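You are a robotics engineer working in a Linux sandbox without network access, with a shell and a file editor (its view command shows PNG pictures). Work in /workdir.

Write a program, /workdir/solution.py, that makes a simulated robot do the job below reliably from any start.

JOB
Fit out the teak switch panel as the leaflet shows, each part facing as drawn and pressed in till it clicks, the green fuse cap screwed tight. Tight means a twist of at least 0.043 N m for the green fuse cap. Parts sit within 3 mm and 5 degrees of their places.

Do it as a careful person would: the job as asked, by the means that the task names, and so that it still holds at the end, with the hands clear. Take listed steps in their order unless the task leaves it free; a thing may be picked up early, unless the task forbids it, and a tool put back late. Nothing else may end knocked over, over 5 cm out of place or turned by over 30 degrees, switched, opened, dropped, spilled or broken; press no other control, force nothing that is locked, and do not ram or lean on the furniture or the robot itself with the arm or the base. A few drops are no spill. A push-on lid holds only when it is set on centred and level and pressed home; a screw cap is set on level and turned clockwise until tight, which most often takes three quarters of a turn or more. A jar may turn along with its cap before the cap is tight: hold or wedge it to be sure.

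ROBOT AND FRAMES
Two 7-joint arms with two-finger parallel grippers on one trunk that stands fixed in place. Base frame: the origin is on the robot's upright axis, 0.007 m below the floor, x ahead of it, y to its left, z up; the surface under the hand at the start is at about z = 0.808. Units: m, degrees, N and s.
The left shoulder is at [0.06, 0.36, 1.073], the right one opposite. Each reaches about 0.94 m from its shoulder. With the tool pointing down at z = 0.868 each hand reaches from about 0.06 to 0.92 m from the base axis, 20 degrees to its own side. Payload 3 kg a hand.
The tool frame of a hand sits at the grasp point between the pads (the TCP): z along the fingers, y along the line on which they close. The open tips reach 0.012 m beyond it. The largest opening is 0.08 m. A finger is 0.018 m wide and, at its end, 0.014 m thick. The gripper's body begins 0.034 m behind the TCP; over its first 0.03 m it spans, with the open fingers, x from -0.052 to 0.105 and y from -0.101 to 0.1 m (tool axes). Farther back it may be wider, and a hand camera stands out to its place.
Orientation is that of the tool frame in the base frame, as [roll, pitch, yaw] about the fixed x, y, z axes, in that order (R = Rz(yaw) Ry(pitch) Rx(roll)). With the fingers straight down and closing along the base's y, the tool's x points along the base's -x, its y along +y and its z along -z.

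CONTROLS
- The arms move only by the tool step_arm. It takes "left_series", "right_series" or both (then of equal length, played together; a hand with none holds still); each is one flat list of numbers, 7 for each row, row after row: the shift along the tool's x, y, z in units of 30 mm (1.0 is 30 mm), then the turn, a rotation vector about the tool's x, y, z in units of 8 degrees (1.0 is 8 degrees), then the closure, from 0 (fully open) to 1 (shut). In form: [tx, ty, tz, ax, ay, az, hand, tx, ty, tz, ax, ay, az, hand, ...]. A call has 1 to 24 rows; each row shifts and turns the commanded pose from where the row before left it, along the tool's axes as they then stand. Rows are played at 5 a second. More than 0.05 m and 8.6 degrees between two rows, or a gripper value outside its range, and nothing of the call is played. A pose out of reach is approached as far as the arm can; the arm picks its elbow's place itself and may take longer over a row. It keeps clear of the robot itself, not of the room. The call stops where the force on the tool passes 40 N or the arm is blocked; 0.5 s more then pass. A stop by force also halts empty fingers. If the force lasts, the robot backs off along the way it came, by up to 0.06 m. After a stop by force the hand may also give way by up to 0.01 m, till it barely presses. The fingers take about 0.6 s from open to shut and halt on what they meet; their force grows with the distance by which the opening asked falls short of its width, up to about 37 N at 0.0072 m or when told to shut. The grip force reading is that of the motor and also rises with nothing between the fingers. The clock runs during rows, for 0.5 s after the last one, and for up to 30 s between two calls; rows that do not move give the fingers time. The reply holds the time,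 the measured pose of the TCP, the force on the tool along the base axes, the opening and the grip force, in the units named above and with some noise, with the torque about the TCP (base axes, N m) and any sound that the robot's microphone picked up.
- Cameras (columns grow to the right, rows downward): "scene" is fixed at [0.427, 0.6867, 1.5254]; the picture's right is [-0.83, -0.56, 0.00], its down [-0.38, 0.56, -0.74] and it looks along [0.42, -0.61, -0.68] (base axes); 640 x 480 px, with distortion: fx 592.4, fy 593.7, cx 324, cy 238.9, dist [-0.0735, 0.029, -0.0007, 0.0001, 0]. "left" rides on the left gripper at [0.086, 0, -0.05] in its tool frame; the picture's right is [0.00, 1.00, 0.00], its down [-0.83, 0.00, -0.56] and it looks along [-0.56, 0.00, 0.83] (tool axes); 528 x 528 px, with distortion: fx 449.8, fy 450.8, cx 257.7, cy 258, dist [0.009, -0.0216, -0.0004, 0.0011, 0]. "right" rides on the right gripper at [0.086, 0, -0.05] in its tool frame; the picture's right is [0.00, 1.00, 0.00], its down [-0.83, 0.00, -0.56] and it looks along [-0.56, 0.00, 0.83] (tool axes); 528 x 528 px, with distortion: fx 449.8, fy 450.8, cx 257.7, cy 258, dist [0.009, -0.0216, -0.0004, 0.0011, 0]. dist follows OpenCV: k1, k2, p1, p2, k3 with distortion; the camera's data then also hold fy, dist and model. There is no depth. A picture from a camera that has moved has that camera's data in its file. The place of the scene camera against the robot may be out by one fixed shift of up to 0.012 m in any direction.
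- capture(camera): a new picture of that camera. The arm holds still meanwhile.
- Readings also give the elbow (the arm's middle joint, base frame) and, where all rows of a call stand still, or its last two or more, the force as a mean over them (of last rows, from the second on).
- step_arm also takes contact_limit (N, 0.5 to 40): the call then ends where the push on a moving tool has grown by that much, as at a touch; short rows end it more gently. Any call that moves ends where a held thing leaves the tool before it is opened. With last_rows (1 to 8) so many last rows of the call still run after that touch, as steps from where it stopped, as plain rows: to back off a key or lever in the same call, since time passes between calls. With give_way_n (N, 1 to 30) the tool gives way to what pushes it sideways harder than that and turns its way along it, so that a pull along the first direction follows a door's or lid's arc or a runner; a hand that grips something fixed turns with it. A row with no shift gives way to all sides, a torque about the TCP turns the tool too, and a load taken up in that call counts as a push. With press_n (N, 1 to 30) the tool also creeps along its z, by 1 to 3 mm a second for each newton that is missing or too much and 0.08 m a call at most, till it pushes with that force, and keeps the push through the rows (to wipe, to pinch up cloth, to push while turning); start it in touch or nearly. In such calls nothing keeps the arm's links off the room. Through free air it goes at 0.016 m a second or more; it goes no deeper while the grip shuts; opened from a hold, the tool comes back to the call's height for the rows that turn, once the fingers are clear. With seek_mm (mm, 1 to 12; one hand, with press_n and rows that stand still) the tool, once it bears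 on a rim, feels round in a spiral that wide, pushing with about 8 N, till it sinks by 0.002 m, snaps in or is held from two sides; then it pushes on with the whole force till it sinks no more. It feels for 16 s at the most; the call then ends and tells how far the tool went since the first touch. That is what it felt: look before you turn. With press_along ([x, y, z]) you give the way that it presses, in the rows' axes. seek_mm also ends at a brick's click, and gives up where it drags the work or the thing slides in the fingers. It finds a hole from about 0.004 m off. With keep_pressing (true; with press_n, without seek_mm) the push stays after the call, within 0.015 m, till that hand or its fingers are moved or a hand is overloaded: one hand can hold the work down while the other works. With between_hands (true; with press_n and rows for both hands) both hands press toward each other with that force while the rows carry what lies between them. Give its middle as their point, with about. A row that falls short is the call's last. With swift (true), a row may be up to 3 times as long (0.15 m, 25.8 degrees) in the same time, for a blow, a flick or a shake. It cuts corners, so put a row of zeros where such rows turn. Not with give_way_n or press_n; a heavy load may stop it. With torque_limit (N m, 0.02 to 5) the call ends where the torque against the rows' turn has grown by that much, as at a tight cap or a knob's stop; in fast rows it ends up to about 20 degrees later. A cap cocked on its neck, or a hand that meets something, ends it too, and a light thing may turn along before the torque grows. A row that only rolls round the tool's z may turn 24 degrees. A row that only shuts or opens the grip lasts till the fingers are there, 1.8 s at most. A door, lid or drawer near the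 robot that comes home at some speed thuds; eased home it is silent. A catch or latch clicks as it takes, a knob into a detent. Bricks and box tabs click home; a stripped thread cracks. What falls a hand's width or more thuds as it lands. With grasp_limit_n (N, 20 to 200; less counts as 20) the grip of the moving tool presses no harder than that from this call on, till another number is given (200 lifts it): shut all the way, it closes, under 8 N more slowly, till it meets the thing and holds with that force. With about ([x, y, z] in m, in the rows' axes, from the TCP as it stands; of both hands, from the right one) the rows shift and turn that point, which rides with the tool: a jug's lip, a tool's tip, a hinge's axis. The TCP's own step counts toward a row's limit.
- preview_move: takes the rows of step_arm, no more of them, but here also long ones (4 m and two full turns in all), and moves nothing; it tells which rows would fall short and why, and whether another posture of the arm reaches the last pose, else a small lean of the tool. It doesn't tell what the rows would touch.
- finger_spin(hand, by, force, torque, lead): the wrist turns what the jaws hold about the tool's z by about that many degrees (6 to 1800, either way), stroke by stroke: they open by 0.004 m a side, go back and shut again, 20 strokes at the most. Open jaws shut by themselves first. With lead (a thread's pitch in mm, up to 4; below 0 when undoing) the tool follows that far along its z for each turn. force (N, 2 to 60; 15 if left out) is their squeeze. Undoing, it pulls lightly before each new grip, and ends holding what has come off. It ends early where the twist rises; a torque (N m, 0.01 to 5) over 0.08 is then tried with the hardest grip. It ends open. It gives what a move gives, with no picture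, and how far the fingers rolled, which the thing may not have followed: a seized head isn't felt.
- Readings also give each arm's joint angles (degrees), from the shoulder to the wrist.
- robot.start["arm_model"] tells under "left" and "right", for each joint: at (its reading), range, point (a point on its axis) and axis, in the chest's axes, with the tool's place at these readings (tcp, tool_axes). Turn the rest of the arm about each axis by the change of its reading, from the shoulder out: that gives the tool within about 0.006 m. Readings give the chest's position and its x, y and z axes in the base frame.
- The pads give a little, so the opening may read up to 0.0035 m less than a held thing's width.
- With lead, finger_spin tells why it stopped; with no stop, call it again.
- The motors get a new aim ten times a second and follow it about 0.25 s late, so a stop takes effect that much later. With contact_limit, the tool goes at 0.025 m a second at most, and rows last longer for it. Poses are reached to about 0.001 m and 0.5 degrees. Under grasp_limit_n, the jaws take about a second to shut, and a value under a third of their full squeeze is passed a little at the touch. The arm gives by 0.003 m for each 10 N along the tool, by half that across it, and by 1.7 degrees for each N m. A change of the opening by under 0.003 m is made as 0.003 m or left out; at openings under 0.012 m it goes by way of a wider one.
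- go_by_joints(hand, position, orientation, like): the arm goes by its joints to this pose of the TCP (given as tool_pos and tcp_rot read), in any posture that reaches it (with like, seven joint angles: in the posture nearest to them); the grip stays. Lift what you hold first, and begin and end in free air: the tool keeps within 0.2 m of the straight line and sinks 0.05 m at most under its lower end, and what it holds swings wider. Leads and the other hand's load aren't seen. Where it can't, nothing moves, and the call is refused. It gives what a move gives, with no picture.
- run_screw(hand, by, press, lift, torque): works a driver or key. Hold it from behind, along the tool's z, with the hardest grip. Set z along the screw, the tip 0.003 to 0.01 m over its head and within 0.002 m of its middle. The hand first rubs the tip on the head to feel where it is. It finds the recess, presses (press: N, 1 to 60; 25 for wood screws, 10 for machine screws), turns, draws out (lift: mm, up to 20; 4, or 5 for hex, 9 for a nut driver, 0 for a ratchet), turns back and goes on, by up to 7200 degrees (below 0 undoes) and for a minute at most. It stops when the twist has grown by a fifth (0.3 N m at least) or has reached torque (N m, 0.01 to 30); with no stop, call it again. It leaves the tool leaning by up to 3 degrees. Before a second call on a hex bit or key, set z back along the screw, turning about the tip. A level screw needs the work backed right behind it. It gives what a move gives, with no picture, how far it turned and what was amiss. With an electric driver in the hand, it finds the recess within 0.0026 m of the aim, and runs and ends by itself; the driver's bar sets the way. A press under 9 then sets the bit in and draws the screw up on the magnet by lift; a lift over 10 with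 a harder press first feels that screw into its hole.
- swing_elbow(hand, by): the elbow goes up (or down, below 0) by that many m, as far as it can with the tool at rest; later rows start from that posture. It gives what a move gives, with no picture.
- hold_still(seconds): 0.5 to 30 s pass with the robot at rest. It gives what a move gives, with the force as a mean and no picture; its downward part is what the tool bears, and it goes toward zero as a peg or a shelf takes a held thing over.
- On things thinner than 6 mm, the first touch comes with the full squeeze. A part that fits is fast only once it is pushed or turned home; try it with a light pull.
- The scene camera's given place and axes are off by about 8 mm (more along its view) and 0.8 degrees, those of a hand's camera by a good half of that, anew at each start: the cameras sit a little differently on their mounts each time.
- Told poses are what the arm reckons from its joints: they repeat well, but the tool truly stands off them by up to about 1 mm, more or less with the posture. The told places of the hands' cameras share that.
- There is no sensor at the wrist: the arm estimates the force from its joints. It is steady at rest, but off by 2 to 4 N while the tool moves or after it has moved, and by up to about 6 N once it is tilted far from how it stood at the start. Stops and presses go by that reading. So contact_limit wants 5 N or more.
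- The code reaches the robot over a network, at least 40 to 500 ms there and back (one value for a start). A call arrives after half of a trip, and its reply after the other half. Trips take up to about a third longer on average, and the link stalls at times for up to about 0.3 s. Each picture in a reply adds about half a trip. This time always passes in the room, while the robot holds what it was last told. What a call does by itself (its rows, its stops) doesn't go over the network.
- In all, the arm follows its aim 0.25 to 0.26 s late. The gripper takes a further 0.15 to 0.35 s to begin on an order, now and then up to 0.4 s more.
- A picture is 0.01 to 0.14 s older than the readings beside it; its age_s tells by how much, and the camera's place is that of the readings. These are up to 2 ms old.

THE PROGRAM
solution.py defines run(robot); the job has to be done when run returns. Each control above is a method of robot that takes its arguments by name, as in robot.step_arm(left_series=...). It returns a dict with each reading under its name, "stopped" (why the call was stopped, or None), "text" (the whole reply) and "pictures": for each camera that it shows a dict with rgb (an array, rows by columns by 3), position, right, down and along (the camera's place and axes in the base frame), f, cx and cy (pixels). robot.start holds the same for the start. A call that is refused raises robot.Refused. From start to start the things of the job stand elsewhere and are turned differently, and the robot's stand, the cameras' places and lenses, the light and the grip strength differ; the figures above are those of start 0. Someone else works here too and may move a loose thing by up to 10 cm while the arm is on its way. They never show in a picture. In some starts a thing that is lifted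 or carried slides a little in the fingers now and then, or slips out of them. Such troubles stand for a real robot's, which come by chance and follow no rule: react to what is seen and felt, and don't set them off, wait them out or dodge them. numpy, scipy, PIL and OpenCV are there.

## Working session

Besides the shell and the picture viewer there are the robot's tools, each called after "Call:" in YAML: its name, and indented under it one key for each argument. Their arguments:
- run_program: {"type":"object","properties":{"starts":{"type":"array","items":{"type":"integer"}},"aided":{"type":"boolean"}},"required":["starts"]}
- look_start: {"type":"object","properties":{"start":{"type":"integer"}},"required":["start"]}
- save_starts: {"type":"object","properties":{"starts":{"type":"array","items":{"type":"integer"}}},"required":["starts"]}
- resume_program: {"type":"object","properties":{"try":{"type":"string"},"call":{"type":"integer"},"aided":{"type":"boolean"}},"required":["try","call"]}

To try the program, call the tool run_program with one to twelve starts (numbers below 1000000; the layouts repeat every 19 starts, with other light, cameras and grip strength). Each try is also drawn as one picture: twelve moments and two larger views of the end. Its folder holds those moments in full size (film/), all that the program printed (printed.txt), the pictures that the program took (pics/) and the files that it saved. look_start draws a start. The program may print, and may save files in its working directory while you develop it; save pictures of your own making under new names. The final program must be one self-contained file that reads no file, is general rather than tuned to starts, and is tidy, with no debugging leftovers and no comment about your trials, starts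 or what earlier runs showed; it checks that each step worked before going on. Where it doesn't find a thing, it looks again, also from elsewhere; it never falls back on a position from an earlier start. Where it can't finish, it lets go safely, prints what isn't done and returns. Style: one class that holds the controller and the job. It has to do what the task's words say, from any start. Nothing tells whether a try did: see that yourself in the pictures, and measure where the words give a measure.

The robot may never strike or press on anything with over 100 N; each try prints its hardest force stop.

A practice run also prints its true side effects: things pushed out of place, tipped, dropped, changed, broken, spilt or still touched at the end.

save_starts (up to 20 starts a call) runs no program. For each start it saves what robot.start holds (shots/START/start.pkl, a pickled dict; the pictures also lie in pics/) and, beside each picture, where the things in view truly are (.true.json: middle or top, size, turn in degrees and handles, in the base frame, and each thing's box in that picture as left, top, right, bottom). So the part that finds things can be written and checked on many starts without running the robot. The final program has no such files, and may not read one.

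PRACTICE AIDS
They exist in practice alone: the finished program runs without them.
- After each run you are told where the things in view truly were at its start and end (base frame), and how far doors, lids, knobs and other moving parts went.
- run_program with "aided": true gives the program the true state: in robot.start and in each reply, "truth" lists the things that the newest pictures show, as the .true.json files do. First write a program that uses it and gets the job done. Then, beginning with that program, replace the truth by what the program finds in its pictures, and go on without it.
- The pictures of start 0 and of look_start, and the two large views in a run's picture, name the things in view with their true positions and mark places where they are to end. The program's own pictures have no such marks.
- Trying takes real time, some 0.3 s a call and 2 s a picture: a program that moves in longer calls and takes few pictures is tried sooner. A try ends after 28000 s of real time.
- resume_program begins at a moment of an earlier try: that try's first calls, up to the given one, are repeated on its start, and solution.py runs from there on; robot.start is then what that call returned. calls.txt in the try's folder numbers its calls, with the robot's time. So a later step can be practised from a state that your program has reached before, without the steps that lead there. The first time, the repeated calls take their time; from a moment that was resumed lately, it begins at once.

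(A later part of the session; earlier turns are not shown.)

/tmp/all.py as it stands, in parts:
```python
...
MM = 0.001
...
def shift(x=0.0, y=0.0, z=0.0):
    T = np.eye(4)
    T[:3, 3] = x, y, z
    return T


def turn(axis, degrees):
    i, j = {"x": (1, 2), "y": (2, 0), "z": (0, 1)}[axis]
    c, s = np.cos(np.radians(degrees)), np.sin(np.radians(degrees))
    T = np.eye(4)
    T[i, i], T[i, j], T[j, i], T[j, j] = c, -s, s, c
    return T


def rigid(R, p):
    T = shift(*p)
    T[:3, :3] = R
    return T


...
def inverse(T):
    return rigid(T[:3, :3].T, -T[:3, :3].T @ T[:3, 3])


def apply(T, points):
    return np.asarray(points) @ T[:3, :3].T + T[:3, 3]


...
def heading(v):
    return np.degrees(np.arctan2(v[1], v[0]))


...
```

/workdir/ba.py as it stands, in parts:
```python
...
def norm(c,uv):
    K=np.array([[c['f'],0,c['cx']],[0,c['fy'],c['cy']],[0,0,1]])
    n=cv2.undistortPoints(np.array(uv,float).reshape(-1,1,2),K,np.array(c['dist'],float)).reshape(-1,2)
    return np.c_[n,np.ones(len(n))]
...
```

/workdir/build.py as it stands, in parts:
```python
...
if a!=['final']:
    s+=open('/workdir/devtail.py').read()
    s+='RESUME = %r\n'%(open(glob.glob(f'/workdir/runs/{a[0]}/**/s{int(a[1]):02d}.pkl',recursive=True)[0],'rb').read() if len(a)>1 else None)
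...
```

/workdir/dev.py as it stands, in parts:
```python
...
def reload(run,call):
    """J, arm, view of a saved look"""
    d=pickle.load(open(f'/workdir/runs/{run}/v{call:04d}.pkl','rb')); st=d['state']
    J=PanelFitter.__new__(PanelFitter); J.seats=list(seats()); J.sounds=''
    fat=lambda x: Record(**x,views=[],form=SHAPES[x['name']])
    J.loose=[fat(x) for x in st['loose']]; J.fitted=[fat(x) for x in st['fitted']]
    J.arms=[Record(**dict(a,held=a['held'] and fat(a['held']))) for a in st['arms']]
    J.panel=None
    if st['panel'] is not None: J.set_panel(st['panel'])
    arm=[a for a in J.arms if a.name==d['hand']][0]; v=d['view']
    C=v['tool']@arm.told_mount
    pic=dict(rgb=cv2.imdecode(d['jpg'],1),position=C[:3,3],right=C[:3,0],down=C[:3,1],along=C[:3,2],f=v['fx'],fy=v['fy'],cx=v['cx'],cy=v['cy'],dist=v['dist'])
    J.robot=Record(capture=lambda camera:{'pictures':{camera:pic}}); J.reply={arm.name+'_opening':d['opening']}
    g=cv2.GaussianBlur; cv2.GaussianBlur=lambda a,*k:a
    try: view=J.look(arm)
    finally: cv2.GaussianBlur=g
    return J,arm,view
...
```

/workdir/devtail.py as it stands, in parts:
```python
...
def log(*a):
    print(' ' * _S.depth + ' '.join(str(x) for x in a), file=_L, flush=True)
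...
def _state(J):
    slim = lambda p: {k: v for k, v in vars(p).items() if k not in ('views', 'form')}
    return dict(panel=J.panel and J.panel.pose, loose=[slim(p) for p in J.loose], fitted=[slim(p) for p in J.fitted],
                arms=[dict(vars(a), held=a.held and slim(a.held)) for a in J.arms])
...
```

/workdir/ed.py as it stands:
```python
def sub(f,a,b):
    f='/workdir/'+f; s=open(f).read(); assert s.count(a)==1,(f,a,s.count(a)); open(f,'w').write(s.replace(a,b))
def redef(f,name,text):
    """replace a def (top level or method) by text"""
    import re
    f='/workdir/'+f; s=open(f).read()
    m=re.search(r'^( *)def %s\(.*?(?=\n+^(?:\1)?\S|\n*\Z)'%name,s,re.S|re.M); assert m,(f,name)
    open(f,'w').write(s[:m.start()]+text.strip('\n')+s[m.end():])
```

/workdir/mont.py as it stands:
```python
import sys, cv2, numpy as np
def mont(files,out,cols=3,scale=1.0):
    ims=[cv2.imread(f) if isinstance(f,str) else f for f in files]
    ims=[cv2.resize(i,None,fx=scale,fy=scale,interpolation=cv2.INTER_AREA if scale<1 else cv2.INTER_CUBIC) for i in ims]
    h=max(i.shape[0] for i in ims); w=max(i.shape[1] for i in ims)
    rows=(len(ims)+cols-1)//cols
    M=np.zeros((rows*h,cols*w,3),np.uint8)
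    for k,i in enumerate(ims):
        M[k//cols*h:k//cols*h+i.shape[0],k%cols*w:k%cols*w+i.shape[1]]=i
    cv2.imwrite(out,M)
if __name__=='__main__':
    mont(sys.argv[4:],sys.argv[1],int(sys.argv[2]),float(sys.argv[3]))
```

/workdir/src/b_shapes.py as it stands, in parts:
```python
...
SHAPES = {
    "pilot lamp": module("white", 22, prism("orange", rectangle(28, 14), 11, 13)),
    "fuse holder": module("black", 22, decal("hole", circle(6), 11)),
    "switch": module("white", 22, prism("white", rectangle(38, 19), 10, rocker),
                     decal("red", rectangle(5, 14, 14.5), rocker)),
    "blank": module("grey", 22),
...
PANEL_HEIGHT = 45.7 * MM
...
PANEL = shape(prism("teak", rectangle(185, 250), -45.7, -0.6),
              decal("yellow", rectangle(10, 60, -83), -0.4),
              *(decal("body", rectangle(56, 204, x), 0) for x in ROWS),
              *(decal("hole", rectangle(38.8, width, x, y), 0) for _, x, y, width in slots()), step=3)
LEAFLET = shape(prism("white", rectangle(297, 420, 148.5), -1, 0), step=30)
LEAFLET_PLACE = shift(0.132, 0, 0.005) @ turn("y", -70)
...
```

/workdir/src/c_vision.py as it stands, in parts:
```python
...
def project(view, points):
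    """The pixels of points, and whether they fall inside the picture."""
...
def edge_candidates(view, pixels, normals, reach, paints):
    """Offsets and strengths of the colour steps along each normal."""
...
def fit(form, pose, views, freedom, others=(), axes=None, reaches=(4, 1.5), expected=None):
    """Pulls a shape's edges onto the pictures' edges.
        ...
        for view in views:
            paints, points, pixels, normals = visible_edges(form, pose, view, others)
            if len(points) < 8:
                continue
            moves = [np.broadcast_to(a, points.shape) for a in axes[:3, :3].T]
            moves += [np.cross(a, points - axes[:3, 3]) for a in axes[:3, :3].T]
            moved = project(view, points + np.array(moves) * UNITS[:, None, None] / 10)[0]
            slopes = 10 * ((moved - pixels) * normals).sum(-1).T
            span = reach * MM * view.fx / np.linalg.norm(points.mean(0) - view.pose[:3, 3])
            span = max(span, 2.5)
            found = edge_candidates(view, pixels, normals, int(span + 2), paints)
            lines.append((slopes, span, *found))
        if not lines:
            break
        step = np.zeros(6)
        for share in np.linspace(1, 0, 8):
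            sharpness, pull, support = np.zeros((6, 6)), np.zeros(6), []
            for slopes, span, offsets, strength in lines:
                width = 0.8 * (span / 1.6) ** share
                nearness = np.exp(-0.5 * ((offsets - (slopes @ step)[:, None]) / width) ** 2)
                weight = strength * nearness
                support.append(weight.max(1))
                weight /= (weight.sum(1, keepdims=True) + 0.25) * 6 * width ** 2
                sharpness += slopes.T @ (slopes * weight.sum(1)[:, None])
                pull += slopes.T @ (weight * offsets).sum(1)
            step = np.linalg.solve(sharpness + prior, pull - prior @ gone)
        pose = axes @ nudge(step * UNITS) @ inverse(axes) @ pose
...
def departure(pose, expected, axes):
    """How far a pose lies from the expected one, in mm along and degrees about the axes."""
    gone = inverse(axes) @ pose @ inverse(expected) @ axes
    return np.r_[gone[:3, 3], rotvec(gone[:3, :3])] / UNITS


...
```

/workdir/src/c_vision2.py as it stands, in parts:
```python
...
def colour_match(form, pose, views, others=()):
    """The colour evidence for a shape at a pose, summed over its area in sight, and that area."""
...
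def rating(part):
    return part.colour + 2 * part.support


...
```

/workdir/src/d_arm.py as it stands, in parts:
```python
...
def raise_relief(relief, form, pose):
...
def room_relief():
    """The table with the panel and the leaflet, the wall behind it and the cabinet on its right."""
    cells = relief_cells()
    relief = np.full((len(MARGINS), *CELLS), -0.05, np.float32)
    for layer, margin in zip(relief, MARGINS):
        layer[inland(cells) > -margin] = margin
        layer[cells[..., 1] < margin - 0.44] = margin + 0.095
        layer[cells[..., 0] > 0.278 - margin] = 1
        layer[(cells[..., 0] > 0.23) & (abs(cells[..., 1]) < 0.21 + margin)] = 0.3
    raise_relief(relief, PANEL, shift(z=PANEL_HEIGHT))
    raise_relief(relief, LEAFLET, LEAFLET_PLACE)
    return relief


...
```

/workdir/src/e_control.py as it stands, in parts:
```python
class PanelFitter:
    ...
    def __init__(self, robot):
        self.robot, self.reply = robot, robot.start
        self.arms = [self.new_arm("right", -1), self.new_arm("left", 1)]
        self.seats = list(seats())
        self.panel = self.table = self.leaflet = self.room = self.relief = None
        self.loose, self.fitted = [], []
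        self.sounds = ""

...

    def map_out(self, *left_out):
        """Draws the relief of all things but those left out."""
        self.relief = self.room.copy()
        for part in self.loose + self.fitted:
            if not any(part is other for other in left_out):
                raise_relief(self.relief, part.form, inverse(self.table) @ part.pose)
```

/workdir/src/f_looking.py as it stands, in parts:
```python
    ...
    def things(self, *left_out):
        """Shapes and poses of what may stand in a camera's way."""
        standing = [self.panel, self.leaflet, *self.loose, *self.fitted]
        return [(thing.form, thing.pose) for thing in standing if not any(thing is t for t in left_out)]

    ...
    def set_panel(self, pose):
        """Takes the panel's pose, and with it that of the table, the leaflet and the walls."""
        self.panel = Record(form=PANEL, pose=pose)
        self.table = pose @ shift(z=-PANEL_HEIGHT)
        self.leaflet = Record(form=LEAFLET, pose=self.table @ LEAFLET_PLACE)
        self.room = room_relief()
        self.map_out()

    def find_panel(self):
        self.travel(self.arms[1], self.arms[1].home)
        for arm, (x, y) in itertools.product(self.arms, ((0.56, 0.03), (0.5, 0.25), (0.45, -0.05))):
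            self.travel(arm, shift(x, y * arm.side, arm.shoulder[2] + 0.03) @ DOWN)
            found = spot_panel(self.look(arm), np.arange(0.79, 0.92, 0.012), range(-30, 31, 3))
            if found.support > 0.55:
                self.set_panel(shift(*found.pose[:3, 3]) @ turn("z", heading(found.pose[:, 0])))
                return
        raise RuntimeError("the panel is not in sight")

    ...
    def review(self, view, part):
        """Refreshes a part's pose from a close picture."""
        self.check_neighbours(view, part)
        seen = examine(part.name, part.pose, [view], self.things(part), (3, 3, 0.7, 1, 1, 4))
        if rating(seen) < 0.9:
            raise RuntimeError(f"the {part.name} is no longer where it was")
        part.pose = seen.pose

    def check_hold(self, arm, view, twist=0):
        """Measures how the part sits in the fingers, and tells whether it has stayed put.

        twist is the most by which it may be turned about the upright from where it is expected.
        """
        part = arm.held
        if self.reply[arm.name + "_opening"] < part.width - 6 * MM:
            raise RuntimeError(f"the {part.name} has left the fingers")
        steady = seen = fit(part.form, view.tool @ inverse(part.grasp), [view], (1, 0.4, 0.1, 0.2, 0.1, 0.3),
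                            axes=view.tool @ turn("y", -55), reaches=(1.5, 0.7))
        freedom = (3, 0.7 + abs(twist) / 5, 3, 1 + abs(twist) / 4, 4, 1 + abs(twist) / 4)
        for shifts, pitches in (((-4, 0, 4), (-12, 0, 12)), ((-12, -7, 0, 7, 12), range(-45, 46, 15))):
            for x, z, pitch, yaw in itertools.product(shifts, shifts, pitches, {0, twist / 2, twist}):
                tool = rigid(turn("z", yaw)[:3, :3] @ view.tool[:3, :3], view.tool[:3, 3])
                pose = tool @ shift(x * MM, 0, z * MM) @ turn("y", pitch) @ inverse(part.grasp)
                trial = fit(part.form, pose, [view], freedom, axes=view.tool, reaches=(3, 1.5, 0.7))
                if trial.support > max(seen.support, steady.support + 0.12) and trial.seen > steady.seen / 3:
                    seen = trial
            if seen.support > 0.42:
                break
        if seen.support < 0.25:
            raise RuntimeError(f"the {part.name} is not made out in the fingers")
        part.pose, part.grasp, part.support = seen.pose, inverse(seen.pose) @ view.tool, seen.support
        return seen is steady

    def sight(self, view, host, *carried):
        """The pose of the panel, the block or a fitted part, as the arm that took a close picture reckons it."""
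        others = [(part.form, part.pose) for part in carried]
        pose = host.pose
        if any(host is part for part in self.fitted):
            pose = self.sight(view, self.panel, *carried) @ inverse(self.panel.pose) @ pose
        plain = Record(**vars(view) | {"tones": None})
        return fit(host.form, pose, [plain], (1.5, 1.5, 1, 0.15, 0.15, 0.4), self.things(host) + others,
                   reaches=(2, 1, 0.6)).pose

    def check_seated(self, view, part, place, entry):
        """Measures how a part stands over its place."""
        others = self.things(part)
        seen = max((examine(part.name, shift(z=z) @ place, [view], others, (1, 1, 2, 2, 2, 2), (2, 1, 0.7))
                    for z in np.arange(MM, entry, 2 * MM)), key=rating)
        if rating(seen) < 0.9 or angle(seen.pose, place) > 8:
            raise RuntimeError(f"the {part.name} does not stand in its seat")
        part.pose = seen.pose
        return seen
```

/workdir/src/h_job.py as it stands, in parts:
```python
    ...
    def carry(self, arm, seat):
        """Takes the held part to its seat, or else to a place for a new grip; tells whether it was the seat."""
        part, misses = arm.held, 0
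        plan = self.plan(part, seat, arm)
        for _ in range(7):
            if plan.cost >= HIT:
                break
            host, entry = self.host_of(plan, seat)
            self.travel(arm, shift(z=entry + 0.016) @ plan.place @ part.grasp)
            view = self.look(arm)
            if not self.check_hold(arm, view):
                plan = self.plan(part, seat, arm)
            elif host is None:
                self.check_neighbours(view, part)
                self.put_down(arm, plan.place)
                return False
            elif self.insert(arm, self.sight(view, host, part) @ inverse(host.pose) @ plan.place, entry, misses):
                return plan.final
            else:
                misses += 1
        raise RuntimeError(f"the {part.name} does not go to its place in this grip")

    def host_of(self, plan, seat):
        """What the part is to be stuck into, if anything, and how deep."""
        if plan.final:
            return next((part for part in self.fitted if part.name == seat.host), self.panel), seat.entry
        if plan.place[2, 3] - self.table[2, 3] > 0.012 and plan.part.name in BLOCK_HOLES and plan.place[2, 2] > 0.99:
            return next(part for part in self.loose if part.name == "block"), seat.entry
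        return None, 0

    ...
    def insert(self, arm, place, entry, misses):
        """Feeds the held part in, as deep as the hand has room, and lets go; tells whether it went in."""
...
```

View /tmp/b.png

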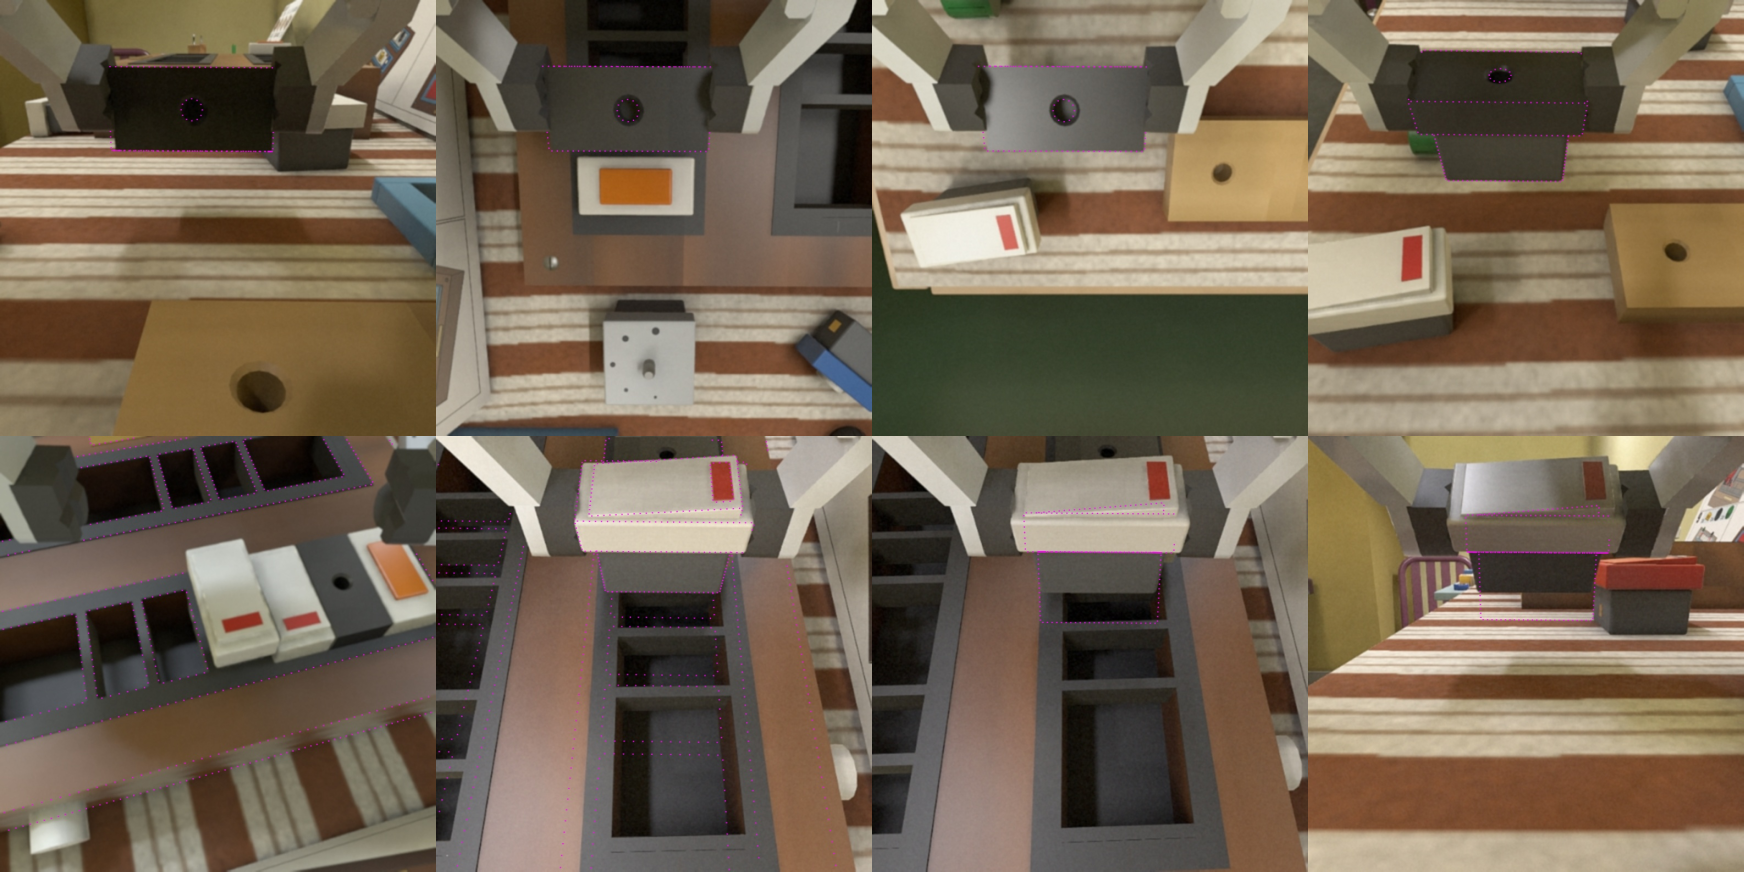

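```bash
cd /workdir && python - <<'EOF'
from ed import *
sub('src/c_vision.py','''            span = reach * MM * view.fx / np.linalg.norm(points.mean(0) - view.pose[:3, 3])
            span = max(span, 2.5)
            found = edge_candidates(view, pixels, normals, int(span + 2), paints)
            lines.append((slopes, span, *found))''','''            scale = MM * view.fx / np.linalg.norm(points.mean(0) - view.pose[:3, 3])
            span, blur = max(reach * scale, 2.5), max(0.27 * scale, 0.8)
            found = edge_candidates(view, pixels, normals, int(span + 2), paints)
            lines.append((slopes, span, blur, *found))''')
sub('src/c_vision.py','''for slopes, span, offsets, strength in lines:
                width = 0.8 * (span / 1.6) ** share''','''for slopes, span, blur, offsets, strength in lines:
                width = blur * (span / 2 / blur) ** share''')
redef('src/c_vision2.py','examine','''
def examine(name, pose, views, others, freedom=(5, 5, 1, 2.5, 2.5, 10), reaches=(4, 2, 1.2), axes=None):
    """Fits a part near a pose and rates how well its edges and colours agree with the pictures."""
    form = SHAPES[name]
    views = [view for view in views if project(view, apply(pose, form.edge[::5]))[1].any()]
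    part = fit(form, pose, views, freedom, others, axes, reaches)
    part.name, part.form = name, form
    colour, part.sight = colour_match(form, part.pose, views, others)
    part.colour = colour / (part.sight + 50)
    part.merit = colour + 1.5 * (part.support - 0.45) * part.sight
    return part
''')
redef('src/f_looking.py','check_hold','''
    def check_hold(self, arm, view, twist=0):
        """Measures how the part sits in the fingers, and tells whether it has stayed put.

        twist is the most by which it may be turned about the upright from where it is expected.
        """
        part = arm.held
        if self.reply[arm.name + "_opening"] < part.width - 6 * MM:
            raise RuntimeError(f"the {part.name} has left the fingers")
        expected = view.tool @ inverse(part.grasp)
        steady = seen = examine(part.name, expected, [view], (), (1, 0.4, 0.15, 0.2, 0.15, 0.3), (1.5, 0.7),
                                view.tool @ turn("y", -55))
        best = rating(steady) + 0.1
        freedom = (3, 0.7 + abs(twist) / 5, 3, 1 + abs(twist) / 4, 4, 1 + abs(twist) / 4)
        for shifts, pitches in (((-3, 0, 3), (-8, 0, 8)), ((-12, -6, 0, 6, 12), range(-45, 46, 15))):
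            for x, z, pitch, yaw in itertools.product(shifts, shifts, pitches, {0, twist / 2, twist}):
                tool = rigid(turn("z", yaw)[:3, :3] @ view.tool[:3, :3], view.tool[:3, 3])
                pose = tool @ shift(x * MM, 0, z * MM) @ turn("y", pitch) @ inverse(part.grasp)
                trial = examine(part.name, pose, [view], (), freedom, (3, 1.5, 0.7), view.tool)
                merit = rating(trial) - 0.05 * np.linalg.norm(departure(trial.pose, expected, view.tool)) ** 0.5
                if merit > best and trial.sight > steady.sight / 3:
                    best, seen = merit, trial
            if rating(seen) > 1.8:
                break
        if rating(seen) < 1:
            raise RuntimeError(f"the {part.name} is not made out in the fingers")
        part.pose, part.grasp, part.support = seen.pose, inverse(seen.pose) @ view.tool, rating(seen)
        return seen is steady
''')
sub('src/f_looking.py','''        if rating(seen) < 0.9:
            raise RuntimeError(f"the {part.name} is no''','''        if rating(seen) < 1.3:
            raise RuntimeError(f"the {part.name} is no''')
EOF
cat > t_hold.py <<'EOF'
from dev import *
import re
rng=np.random.default_rng(0)
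for run in sys.argv[1:]:
  L=open(f'runs/{run}/log.txt').read()
  for m in re.finditer(r'(hold|SLID) #(\d+)',L):
    J,arm,v=reload(run,int(m[2])); p=arm.held; g=p.grasp
    t=time.time()
    try: r=J.check_hold(arm,v)
    except RuntimeError as e: print(run,m[2],e); continue
    t=time.time()-t; g1=p.grasp; rt=p.support; errs=[]
    for k in range(4):
        d=rng.uniform(-1,1,3)*[8,8,15]*(1 if k>1 else .3)
        p.grasp=g1@shift(d[0]*MM,0,d[1]*MM)@turn('y',d[2])
        try: J.check_hold(arm,v); e=departure(inverse(p.grasp),inverse(g1),inverse(g1)@shift(z=p.form.low[2])); errs.append('%.1f/%.0f'%(np.hypot(*e[:2]),np.linalg.norm(e[3:])))
        except RuntimeError: errs.append('X')
    print(run[9:],m[2],p.name[:6],'' if r else 'SLID %s'%departure(inverse(g1),inverse(g),np.eye(4)).round(1)[[0,2,4]],'%.2f'%rt,*errs)
EOF
(python t_hold.py 015_start7 014_start17 > /tmp/1 &  python t_hold.py 015_start12 >/tmp/2; wait; cat /tmp/1 /tmp/2)
```

```text
7 60 pilot   1.93 0.3/1 0.2/1 0.2/1 0.2/1
7 63 pilot   1.89 0.3/1 0.5/1 0.5/1 0.4/1
7 73 pilot   2.20 2.1/4 1.2/2 3.9/7 2.7/5
7 77 pilot   2.41 2.2/4 0.9/2 0.3/1 0.4/1
7 107 fuse h  1.79 0.2/0 0.1/0 0.1/0 0.1/0
7 109 fuse h  1.94 0.1/0 0.0/0 0.1/0 0.1/0
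7 119 fuse h SLID [ 1.4 -0.7 -0.3] 2.20 0.3/1 1.7/3 0.7/1 0.8/1
7 122 fuse h  2.12 1.0/2 1.3/2 6.7/12 6.8/12
7 125 fuse h  1.42 0.1/0 1.4/2 3.4/6 1.5/3
7 136 fuse h SLID [-0.6  1.4 -0.7] 2.02 0.1/0 0.1/0 0.3/1 0.0/0
7 139 fuse h  2.11 0.3/0 0.3/0 0.2/0 0.3/0
17 58 pilot   2.09 1.0/2 1.2/2 1.9/3 1.3/2
17 62 pilot   2.05 2.2/4 2.1/4 0.6/1 3.0/5
17 94 fuse h SLID [ 0.8 -0.2  1.6] 1.80 0.0/0 0.0/0 0.1/0 0.1/0
17 96 fuse h  2.15 0.1/0 0.1/0 0.1/0 0.0/0
17 107 fuse h SLID [ 1.2 -0.6 -1.4] 2.37 2.1/4 1.7/3 1.9/3 1.0/2
17 110 fuse h  2.12 4.2/8 4.2/8 0.9/2 0.2/0
17 121 fuse h  2.20 3.6/7 3.5/6 1.6/3 1.2/2
17 152 switch  2.17 0.0/0 0.1/0 0.0/0 0.1/0
17 155 switch  2.16 0.1/0 0.1/0 0.1/0 0.2/0
17 186 switch  1.85 1.5/3 0.5/1 2.2/4 0.7/1
17 190 switch  1.55 0.4/1 2.1/4 2.7/5 0.2/0
17 219 switch  2.06 0.4/0 0.4/1 0.3/1 0.5/1
17 221 switch  1.92 0.0/0 0.1/0 0.1/0 0.0/0
17 232 switch  1.95 3.1/5 0.4/1 3.1/5 0.1/0
17 235 switch  1.58 2.3/4 1.7/3 1.4/2 0.6/1
17 269 switch  1.88 0.2/1 0.2/0 0.2/0 0.2/0
17 273 switch  2.15 0.1/0 0.1/0 0.1/0 0.2/0
17 284 switch  2.01 0.3/0 0.4/0 0.4/0 0.3/0
17 286 switch SLID [-0.1  3.1  0.7] 2.06 0.0/0 0.0/0 0.0/0 0.0/0
17 315 regula  2.22 0.6/0 0.2/0 0.2/0 0.2/0
17 317 regula  2.13 0.1/0 0.1/0 0.1/0 0.2/0
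17 345 main s  1.84 0.4/0 0.3/0 0.4/0 0.4/0
17 348 main s  1.85 0.1/0 0.1/0 0.1/0 0.1/0
17 378 blank  2.41 0.8/2 0.1/0 1.4/3 2.2/4
17 381 blank  2.06 1.1/2 0.4/0 0.7/1 0.6/1
17 412 switch SLID [-2.2 11.  13.3] 1.98 0.0/0 0.1/1 0.0/0 0.0/0
17 414 switch  2.00 0.3/0 0.2/1 0.2/1 0.2/1
17 425 switch  2.32 1.5/2 1.5/2 0.3/0 1.5/2
12 62 pilot  SLID [-0.3 -0.3 -0.7] 2.01 2.5/4 1.8/4 0.7/1 2.7/5
12 65 pilot   2.19 0.4/1 0.2/1 1.4/2 0.9/2
12 97 fuse h  2.29 0.3/3 0.3/2 0.1/1 0.3/2
12 101 fuse h SLID [ 0.1 -0.   0.4] 2.51 1.0/4 0.0/0 0.1/0 0.1/0
12 103 fuse h  2.50 0.1/0 0.2/0 1.8/6 0.3/0
12 113 fuse h  2.02 0.4/0 0.5/0 0.3/0 0.2/0
12 115 fuse h  2.16 0.3/0 0.3/0 0.4/0 0.3/0
12 145 switch  2.19 0.1/0 0.1/0 0.2/0 0.2/0
12 147 switch  1.91 0.2/0 0.2/0 0.2/0 0.2/0
12 184 switch  1.71 0.5/1 0.5/1 0.6/1 0.5/1
12 187 switch  1.86 0.4/1 0.4/1 0.4/1 0.4/1
12 237 switch  2.26 0.1/0 0.5/1 0.2/1 0.1/0
12 286 switch  2.03 0.4/0 0.2/0 0.3/0 0.2/0
12 289 switch  1.75 0.5/1 1.2/1 0.6/0 0.6/0
12 301 switch  1.77 0.5/0 0.5/1 0.4/1 0.5/0
12 314 switch  1.75 0.6/1 0.6/1 0.7/1 0.6/1
12 327 switch  1.61 0.5/1 0.5/1 0.5/1 0.7/1
12 329 switch SLID [-4.   3.3  0.3] 1.66 0.4/0 0.3/2 2.0/0 5.5/1
12 331 switch  1.40 5.7/0 6.2/0 4.9/0 5.7/0
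12 374 switch  2.29 0.1/0 1.5/3 2.9/5 0.5/1
12 376 switch  1.97 1.3/2 0.5/1 0.2/0 0.8/1
12 386 switch  1.88 0.1/0 0.1/0 0.1/0 0.2/0
12 389 switch  1.71 0.1/0 0.2/0 0.2/0 0.1/0
12 400 switch  1.73 0.1/0 0.0/0 0.0/0 0.0/0
12 413 switch  1.74 0.1/0 0.2/0 0.3/0 0.1/0
12 426 switch  1.71 0.2/0 0.1/0 0.2/0 0.2/0
12 439 switch  1.72 0.1/0 0.2/0 0.2/0 0.1/0
12 452 switch  1.75 0.1/0 0.2/0 0.2/0 0.2/0
12 465 switch  1.72 0.1/0 0.1/0 0.1/0 0.1/0
```

```bash
cd /workdir && python - <<'EOF'
from ed import *
sub('src/d_arm.py','''    raise_relief(relief, PANEL, shift(z=PANEL_HEIGHT))
''','')
sub('src/d_arm.py','The table with the panel and the leaflet','The table with the leaflet')
redef('src/e_control.py','map_out','''
    def map_out(self, *left_out):
        """Draws the relief of all things but those left out."""
        self.relief = room_relief().copy()
        for thing in [self.panel, *self.loose, *self.fitted]:
            if not any(thing is other for other in left_out):
                raise_relief(self.relief, thing.form, inverse(self.table) @ thing.pose)
''')
sub('src/e_control.py','self.leaflet = self.room = self.relief','self.leaflet = self.relief')
redef('src/f_looking.py','set_panel','''
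    def set_room(self, pose):
        """Takes the pose in which the panel is first found, and with it that of the table and the leaflet."""
        self.panel = Record(name="panel", form=PANEL, pose=pose)
        self.table = pose @ shift(z=-PANEL_HEIGHT)
        self.leaflet = Record(form=LEAFLET, pose=self.table @ LEAFLET_PLACE)
        self.map_out()

    def move_panel(self, pose):
        """Follows the panel and what is fitted to it, where it has slid over the table."""
        gone = inverse(self.panel.pose) @ pose
        motion = self.panel.pose @ shift(*gone[:2, 3]) @ turn("z", heading(gone[:, 0])) @ inverse(self.panel.pose)
        if np.linalg.norm(apply(gone, PANEL.corners) - PANEL.corners, axis=1).max() > 1.5 * MM:
            for thing in [self.panel, *self.fitted]:
                thing.pose = motion @ thing.pose
''')
s=open('src/f_looking.py').read().replace('self.set_panel(','self.set_room('); open('src/f_looking.py','w').write(s)
sub('src/h_job.py','self.set_panel(','self.set_room(')
redef('src/f_looking.py','sight','''
    def sight(self, view, host, *carried):
        """The pose of the panel, the block or a fitted part, as the arm that took a close picture reckons it."""
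        others = self.things(host) + [(part.form, part.pose) for part in carried]
        plain = [Record(**vars(view) | {"tones": None})]
        pose, fitted = host.pose, any(host is part for part in self.fitted)
        if fitted:
            pose = self.sight(view, self.panel, *carried) @ inverse(self.panel.pose) @ host.pose
        seen = fit(host.form, pose, plain, (1.5, 1.5, 1, 0.15, 0.15, 0.4), others, reaches=(2, 1, 0.6))
        if seen.support < 0.5 and not fitted:
            seen = max((fit(host.form, shift(x * MM, y * MM) @ pose, plain, (5, 5, 1, 0.15, 0.15, 3), others,
                            reaches=(4, 2, 1, 0.6)) for x in (-6, 0, 6) for y in (-6, 0, 6)),
                       key=lambda found: found.support)
            if seen.support < 0.4:
                raise RuntimeError(f"the {host.name} is no longer where it was")
        if host is self.panel:
            self.move_panel(seen.pose)
        return seen.pose
''')
sub('devtail.py',"dict(panel=J.panel and J.panel.pose,","dict(panel=J.panel and J.panel.pose, table=J.table,")
sub('devtail.py',"J.set_panel(st['panel'])","J.set_room(st['table'] @ shift(z=PANEL_HEIGHT) if 'table' in st else st['panel']); J.panel.pose = st['panel']; J.map_out()")
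sub('dev.py',"J.set_panel(st['panel'])","J.set_room(st['table'] @ shift(z=PANEL_HEIGHT) if 'table' in st else st['panel']); J.panel.pose = st['panel']; J.map_out()")
# the seat is planned on the panel as it was known; keep that pose apart from the one that a sighting may move
sub('src/h_job.py','''            elif self.insert(arm, self.sight(view, host, part) @ inverse(host.pose) @ plan.place, entry, misses):
                return plan.final
            else:
                misses += 1''','''            elif self.insert(arm, self.sight(view, host, part) @ on_host, entry, misses):
                return plan.final
            else:
                misses += 1
                plan = self.plan(part, seat, arm)''')
sub('src/h_job.py','''            host, entry = self.host_of(plan, seat)
''','''            host, entry = self.host_of(plan, seat)
            on_host = host and inverse(host.pose) @ plan.place
''')
EOF
python build.py
```

```text
(no output)
```

Call:
run_program:
  starts: [7,12,3,8]

```text
start 7: the program ran to its end; ended at 1684 s after 795 calls; force stops 0; side effects: sb bell is still touched; picture: runs/016_start7/film.png
truly, at the start (base frame, m): pilot lamp module middle [0.629, -0.25, 0.818], turned -93.0 degrees; fuse holder module middle [0.664, -0.328, 0.818], turned 5.0 degrees; white switch module middle [0.768, 0.24, 0.818], turned 68.0 degrees; white switch module middle [0.654, 0.225, 0.818], turned 102.0 degrees; white switch module middle [0.671, 0.288, 0.818], turned -14.0 degrees; white switch module middle [0.934, 0.233, 0.818], turned 137.0 degrees; fan regulator module middle [0.771, 0.077, 0.828], turned -96.0 degrees; red main switch module middle [0.821, -0.439, 0.825], turned 103.0 degrees; grey blank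 module middle [0.833, 0.236, 0.818], turned -95.0 degrees; white switch module middle [0.58, -0.174, 0.818], turned 86.0 degrees; socket module middle [0.734, -0.262, 0.824], turned -87.0 degrees; white switch module middle [0.585, -0.429, 0.825], turned -88.0 degrees; blue bell push module middle [0.661, 0.098, 0.818], turned -135.0 degrees; blue cover frame middle [0.903, 0.155, 0.812], turned -6.0 degrees; blue cover frame middle [0.848, -0.362, 0.812], turned -6.0 degrees; green fuse cap middle [0.6, -0.35, 0.816], turned 175.0 degrees
truly, at the end (base frame, m): blue bell push module middle [0.67, -0.026, 0.895], turned -126.0 degrees; blue cover frame middle [0.848, -0.362, 0.812], turned -6.0 degrees; green fuse cap middle [0.6, -0.35, 0.816], turned 175.0 degrees; black regulator knob middle [0.658, 0.163, 0.815], turned 60.0 degrees; yellow socket guard middle [0.891, -0.37, 0.819], turned 40.0 degrees; teak switch panel middle [0.723, -0.088, 0.83], turned -96.0 degrees; switch panel leaflet middle [0.917, -0.11, 0.951], turned -96.0 degrees; scorched batten holder middle [0.465, -0.655, 0.923], turned -6.0 degrees; drilled pine block middle [0.706, -0.424, 0.814], turned -6.0 degrees
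!! check_hold #649 the bell push is not made out in the fingers
!! check_hold #697 the bell push is not made out in the fingers
!! fill #795 the left arm falls short of its aim
ended: the left arm falls short of its aim
fitted 12 calls 795 cpu 187

start 12: the program ran to its end; ended at 891 s after 455 calls; force stops 0; side effects: none; picture: runs/016_start12/film.png
truly, at the start (base frame, m): pilot lamp module middle [0.601, -0.366, 0.813], turned -58.0 degrees; fuse holder module middle [0.781, -0.246, 0.813], turned 78.0 degrees; white switch module middle [0.614, 0.144, 0.813], turned -10.0 degrees; white switch module middle [0.662, 0.271, 0.813], turned 120.0 degrees; white switch module middle [0.785, 0.097, 0.813], turned 96.0 degrees; white switch module middle [0.732, 0.251, 0.821], turned -125.0 degrees; fan regulator module middle [0.683, 0.111, 0.824], turned 148.0 degrees; red main switch module middle [0.683, -0.228, 0.821], turned -93.0 degrees; grey blank module middle [0.74, 0.201, 0.819], turned -92.0 degrees; white switch module middle [0.613, -0.252, 0.821], turned -117.0 degrees; socket module middle [0.869, -0.417, 0.819], turned -166.0 degrees; white switch module middle [0.703, -0.332, 0.813], turned 52.0 degrees; blue bell push module middle [0.65, 0.209, 0.821], turned -82.0 degrees; blue cover frame middle [0.906, 0.203, 0.808], turned 0.0 degrees; blue cover frame middle [0.857, -0.334, 0.808], turned -5.0 degrees; green fuse cap middle [0.829, -0.32, 0.812], turned -34.0 degrees
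truly, at the end (base frame, m): pilot lamp module middle [0.782, 0.097, 0.845], turned 81.0 degrees; fuse holder module middle [0.779, 0.075, 0.844], turned -99.0 degrees; white switch module middle [0.768, 0.007, 0.845], turned -99.0 degrees; white switch module middle [0.764, -0.016, 0.846], turned -99.0 degrees; white switch module middle [0.796, 0.158, 0.813], turned 77.0 degrees; white switch module middle [0.771, 0.029, 0.846], turned -99.0 degrees; fan regulator module middle [0.758, -0.05, 0.848], turned -99.0 degrees; red main switch module middle [0.682, 0.009, 0.845], turned -99.0 degrees; grey blank module middle [0.74, 0.201, 0.819], turned -92.0 degrees; white switch module middle [0.775, 0.052, 0.845], turned -99.0 degrees; socket module middle [0.869, -0.417, 0.819], turned -166.0 degrees; white switch module middle [0.703, -0.332, 0.813], turned 52.0 degrees; blue bell push module middle [0.65, 0.209, 0.821], turned -82.0 degrees; blue cover frame middle [0.907, 0.204, 0.808], turned -1.0 degrees; blue cover frame middle [0.857, -0.334, 0.808], turned -5.0 degrees; green fuse cap middle [0.829, -0.32, 0.812], turned -34.0 degrees
!! check_hold #332 the main switch is not made out in the fingers
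!! press #400 the main switch did not click
!! fill #455 no main switch can be taken hold of
ended: no main switch can be taken hold of
fitted 7 calls 455 cpu 133

start 3: the program ran to its end; ended at 1003 s after 458 calls; force stops 3, the hardest at 58 N; side effects: sb regulator is still touched; picture: runs/016_start3/film.png
truly, at the start (base frame, m): pilot lamp module middle [0.653, -0.226, 0.817], turned 150.0 degrees; fuse holder module middle [0.826, -0.233, 0.817], turned 116.0 degrees; white switch module middle [0.649, 0.126, 0.817], turned -155.0 degrees; white switch module middle [0.734, 0.304, 0.817], turned -129.0 degrees; white switch module middle [0.683, 0.215, 0.817], turned -3.0 degrees; white switch module middle [0.931, 0.316, 0.817], turned 1.0 degrees; fan regulator module middle [0.837, 0.133, 0.828], turned 5.0 degrees; red main switch module middle [0.65, -0.304, 0.825], turned 24.0 degrees; grey blank module middle [0.756, 0.117, 0.817], turned -61.0 degrees; white switch module middle [0.614, -0.08, 0.817], turned -176.0 degrees; socket module middle [0.739, -0.234, 0.823], turned 159.0 degrees; white switch module middle [0.674, -0.391, 0.817], turned 8.0 degrees; blue bell push module middle [0.619, 0.026, 0.817], turned -96.0 degrees; blue cover frame middle [0.913, 0.231, 0.811], turned 6.0 degrees; blue cover frame middle [0.902, -0.311, 0.811], turned -1.0 degrees; green fuse cap middle [0.826, -0.311, 0.815], turned -125.0 degrees
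truly, at the end (base frame, m): pilot lamp module middle [0.802, -0.049, 0.848], turned 94.0 degrees; white switch module middle [0.811, -0.164, 0.849], turned -86.0 degrees; white switch module middle [0.809, -0.141, 0.849], turned -86.0 degrees; fan regulator module middle [0.666, -0.227, 0.872], turned -61.0 degrees; red main switch module middle [0.65, -0.304, 0.825], turned 24.0 degrees; grey blank module middle [0.756, 0.117, 0.817], turned -61.0 degrees; socket module middle [0.752, -0.281, 0.823], turned -176.0 degrees; white switch module middle [0.674, -0.391, 0.817], turned 8.0 degrees; blue bell push module middle [0.619, 0.026, 0.817], turned -96.0 degrees; blue cover frame middle [0.913, 0.231, 0.811], turned 6.0 degrees; blue cover frame middle [0.902, -0.311, 0.811], turned -1.0 degrees; green fuse cap middle [0.826, -0.311, 0.815], turned -125.0 degrees; black regulator knob middle [0.771, 0.202, 0.814], turned 39.0 degrees; yellow socket guard middle [0.716, -0.31, 0.818], turned -23.0 degrees; teak switch panel middle [0.773, -0.132, 0.829], turned -86.0 degrees; drilled pine block middle [0.767, -0.386, 0.813], turned -1.0 degrees
!! check_hold #130 the fuse holder has left the fingers
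!! sight #448 the panel is no longer where it was
!! fill #458 the right arm was stopped: stopped in row 3 (right hand): the force on the tool passed its limit at 40 N (the readings are from after the stop); the commanded pose is now the measured one
ended: the right arm was stopped: stopped in row 3 (right hand): the force on the tool passed its limit at 40 N (the readings are from after the stop); the commanded pose is now the measured one
fitted 6 calls 458 cpu 155

start 8: the program ran to its end; ended at 663 s after 284 calls; force stops 0; side effects: none; picture: runs/016_start8/film.png
truly, at the start (base frame, m): pilot lamp module middle [0.682, -0.072, 0.813], turned -76.0 degrees; fuse holder module middle [0.707, -0.138, 0.806], turned 141.0 degrees; white switch module middle [0.796, 0.435, 0.806], turned 32.0 degrees; white switch module middle [0.667, 0.255, 0.806], turned -118.0 degrees; white switch module middle [0.628, 0.463, 0.806], turned 29.0 degrees; white switch module middle [0.636, 0.361, 0.806], turned -44.0 degrees; fan regulator module middle [0.737, 0.332, 0.816], turned -92.0 degrees; red main switch module middle [0.797, -0.087, 0.813], turned -111.0 degrees; grey blank module middle [0.705, 0.429, 0.806], turned 77.0 degrees; white switch module middle [0.895, -0.234, 0.806], turned -4.0 degrees; socket module middle [0.785, -0.158, 0.812], turned -84.0 degrees; white switch module middle [0.706, -0.286, 0.806], turned 2.0 degrees; blue bell push module middle [0.781, 0.263, 0.806], turned 8.0 degrees; blue cover frame middle [0.886, 0.366, 0.8], turned 5.0 degrees; blue cover frame middle [0.93, -0.152, 0.8], turned 5.0 degrees; green fuse cap middle [0.708, -0.222, 0.804], turned -29.0 degrees
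truly, at the end (base frame, m): pilot lamp module middle [0.784, 0.175, 0.837], turned -85.0 degrees; white switch module middle [0.796, 0.435, 0.806], turned 32.0 degrees; white switch module middle [0.667, 0.255, 0.806], turned -118.0 degrees; white switch module middle [0.628, 0.463, 0.806], turned 29.0 degrees; white switch module middle [0.636, 0.361, 0.806], turned -44.0 degrees; fan regulator module middle [0.737, 0.332, 0.816], turned -92.0 degrees; red main switch module middle [0.797, -0.087, 0.813], turned -111.0 degrees; grey blank module middle [0.705, 0.429, 0.806], turned 77.0 degrees; white switch module middle [0.895, -0.234, 0.806], turned -4.0 degrees; socket module middle [0.785, -0.158, 0.812], turned -84.0 degrees; white switch module middle [0.706, -0.286, 0.806], turned 2.0 degrees; blue bell push module middle [0.781, 0.263, 0.806], turned 8.0 degrees; blue cover frame middle [0.886, 0.366, 0.8], turned 5.0 degrees; blue cover frame middle [0.93, -0.152, 0.8], turned 5.0 degrees; black regulator knob middle [0.948, 0.493, 0.803], turned 121.0 degrees; drilled pine block middle [0.803, -0.24, 0.802], turned 5.0 degrees
!! review #57 the pilot lamp is no longer where it was
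!! pick #189 the left arm falls short of its aim
!! pick #223 the left arm falls short of its aim
!! pick #259 the left arm falls short of its aim
!! survey #284 the right arm falls short of its aim
ended: the right arm falls short of its aim
fitted 2 calls 284 cpu 155
```

```bash
cd /workdir && cat > why.sh <<'EOF'
#!/bin/bash
# why.sh RUN [lines before] [max errors]
grep -v "^ *#.* CL .*op [0-9.]* $" runs/$1/log.txt | cut -c1-150 | grep -m ${3:-9} -B${2:-5} '!!'
EOF
chmod +x why.sh; for r in 7 12 3 8; do echo "=== $r"; ./why.sh 016_start$r 6 3; done
```

```text
=== 7
  SLID #631 [ 1.1  0.  -0.6  0.1 -0.8 -0. ] sup 2.39 op 44.1
 hold #635 [-0.1 -0.  -0.1  0.  -0.  -0. ] sup 2.09 op 44.1
 put #635 [ -6.8 197.2  22. ] up 1.0 56
 pick #638 left bell push [ -7.  198.   22.6] cost 0.6 w 45/54 10v > 10v final tcp [0.  3.2 7.5]
  review #641 bell push [-0.3 -1.7 -0.7 -0.5  0.2 -0.5] sup 0.63 col 0.90
  hold #646 [-0.1 -0.  -0.2  0.1  0.  -0. ] sup 2.41 op 44.9
 !! check_hold #649 the bell push is not made out in the fingers
 #654  l CL [686.  234.2 835.2] F [-1.6 -0.4 -0.5] op 44.9 TOUCH24
 survey: missing {} cover fr 162,-258 1.0; cover fr 162,262 1.0; bell pus -73,317 1.0; knob -83,244 1.0; socket g 207,-262 1.0; fuse cap -81,-273 0.0;
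 pick #686 left bell push [-72.7 317.2  22.6] cost 0.6 w 45/54 10v > 10v final tcp [0.  3.2 7.5]
  review #690 bell push [-0.5  0.1 -0.8 -0.2  1.  -0.2] sup 0.67 col 0.82
  hold #695 [-0.1 -0.2 -0.3  0.   0.1 -0. ] sup 2.19 op 44.5
 !! check_hold #697 the bell push is not made out in the fingers
--
  hold #742 [-0.2 -0.  -0.4 -0.   0.1  0. ] sup 2.17 op 44.1
 #749  l CL [684.5 233.3 836.7] F [-0.7 -1.5 -0.4] op 44.1 TOUCH24
 survey: missing {} cover fr 162,262 1.0; cover fr 162,-258 1.0; bell pus -73,317 1.0; knob -83,244 1.0; socket g 207,-262 1.0; fuse cap -81,-273 0.0;
 pick #782 left bell push [-72.8 316.7  22.9] cost 0.6 w 45/54 10v > 10v final tcp [0.  3.2 7.5]
  review #787 bell push [-0.7  0.1 -0.9 -0.3  0.8  0. ] sup 0.72 col 0.85
  hold #792 [ 0.  -0.2 -0.1  0.   0.  -0. ] sup 2.16 op 44.5
!! fill #795 the left arm falls short of its aim
=== 12
  #321  r  [ 756.3 -134.4  873.3] F [-4.8 -0.3 15.4] op 13.9 
  #322  r  [ 756.2 -134.8  872.3] F [-6.1 -1.  19.6] op 13.4 heard: snap
== seat 7 main switch #323 cpu 72
 pick #323 right main switch [ -21.  -167.1   22.3] cost 0.1 w 45/54 0 > 0 final tcp [0.  0.  8.7]
  review #325 main switch [ 0.3  0.6 -0.4  0.2  0.4  0.2] sup 0.76 col 0.88
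  hold #330 [ 0.1 -0.1  0.  -0.   0.  -0.1] sup 2.14 op 44.4
 !! check_hold #332 the main switch is not made out in the fingers
--
  #394  r  [681.4  10.2 874.2] F [-7.1 -3.9 19.4] op 0.0 
  #395  r  [681.4  10.2 874.1] F [-9.  -5.3 24.8] op 0.0 
  #396  r  [681.4  10.2 874.1] F [-9.7 -6.  26.8] op 0.0 
  #397  r  [681.5  10.2 874.1] F [-10.9  -6.9  30.5] op 0.0 
  #398  r  [681.5  10.3 874. ] F [-11.4  -7.4  32.2] op 0.0 
  #399  r  [681.5  10.3 874. ] F [-12.1  -8.   34.1] op 0.0 
 !! press #400 the main switch did not click
 survey: missing {'switch': 1, 'main switch': 1} cover fr 162,-258 1.0; socket 180,-340 1.0; cover fr 165,282 1.0; knob 48,351 1.0; switch 6,-272 0.1;
 survey: missing {'switch': 1, 'main switch': 1} cover fr 162,-257 1.0; socket 180,-340 1.0; cover fr 165,282 1.0; knob 48,351 1.0; blank -1,264 1.0; 
!! fill #455 no main switch can be taken hold of
=== 3
  hold #114 [-0.3  0.5 -0.4 -0.  -0.   0. ] sup 1.76 op 32.0
 hold #117 [-0.1  0.  -0.1  0.1  0.  -0.1] sup 2.05 op 32.0
 put #117 [ -82.7 -174.7   11. ] up 0.1 5
 pick #120 left fuse holder [ -81.9 -174.1   11.2] cost 3.0 w 45/54 35v > 50 final tcp [ 0.   4.8 14.1]
  review #125 fuse holder [-0.4  1.   0.3 -0.3  0.5 -1.4] sup 0.68 col 0.81
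  #129  l  [ 646.4 -221.3  854.6] F [ 1.  -0.9  0.2] op 34.3 stopped in row 4 (left hand): the held thing left the tool; the commanded pose is now the
  !! check_hold #130 the fuse holder has left the fingers
--
 hold #434 [-0.1  0.   0.1  0.1  0.1 -0.1] sup 1.81 op 44.2
 put #434 [-83.3 167.2  22. ] up 1.0 10v
 pick #437 right regulator [-82.9 167.7  21.8] cost 0.1 w 45/54 0 > 0 final tcp [0.  0.  8.7]
  review #441 regulator [ 1.   1.3 -0.2  0.3 -0.5 -0.2] sup 0.65 col 0.82
  hold #446 [-0.1  0.4 -0.2 -0.1  0.1  0. ] sup 2.04 op 44.2
 hold #448 [-0.  0.  0. -0. -0. -0.] sup 1.20 op 44.2
 !! sight #448 the panel is no longer where it was
 #451  r  [ 666.1 -225.4  882.3] F [-6.5 -6.8 31.6] op 44.2 
 #452  r  [ 666.9 -225.   881.1] F [-0.5 -1.5  2.8] op 44.6 stopped in row 2 (right hand): the force on the tool passed its limit at 58 N (the reading
 #455  r  [ 666.5 -225.4  880.9] F [ 0.3 -1.4 -0.2] op 44.2 stopped in row 3 (right hand): the force on the tool passed its limit at 46 N (the reading
 #458  r  [ 665.1 -225.6  880.3] F [-0.6 -1.8  2.2] op 44.6 stopped in row 3 (right hand): the force on the tool passed its limit at 40 N (the reading
!! fill #458 the right arm was stopped: stopped in row 3 (right hand): the force on the tool passed its limit at 40 N (the readings are from after the
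=== 8
survey: missing {} cover fr 162,262 1.0; cover fr 162,-258 1.0; blank -15,334 0.1; regulato 10,240 1.0; knob 235,383 1.0; switch -91,280 0.1; bell pus
== seat 0 pilot lamp #52 cpu 40
 pick #52 left pilot lamp [ -78.4 -157.3   21.5] cost 0.1 w 45/54 0 > 0 final tcp [0.  0.  8.7]
  !! review #57 the pilot lamp is no longer where it was
--
  #181  l  [785.7 152.6 871.1] F [-2.5  0.7  7.3] op 0.0 
  #182  l  [786.4 152.9 870.3] F [-4.   0.7 12.6] op 0.0 
  #183  l  [786.5 152.6 866.2] F [-2.3  0.6 11.2] op 0.0 
  #184  l  [786.3 152.8 864.7] F [-2.6  0.3 14.9] op 0.0 heard: snap
== seat 2 switch #185 cpu 82
 pick #185 left switch [-90.7 377.6  10.9] cost 6.5 w 45/54 50 > 35v [-89.3 342.8  22. ] tcp [ -0.  -10.4   8.2]
 !! pick #189 the left arm falls short of its aim
 survey: missing {} cover fr 162,262 1.0; cover fr 162,-258 1.0; blank -15,334 0.1; regulato 11,240 1.0; knob 235,383 1.0; switch -64,172 0.1; bell pu
 pick #218 left switch [-90.6 377.5  10.8] cost 6.5 w 45/54 45 > 40v [-89.3 342.8  22. ] tcp [-0.  -8.2  9.8]
 !! pick #223 the left arm falls short of its aim
```

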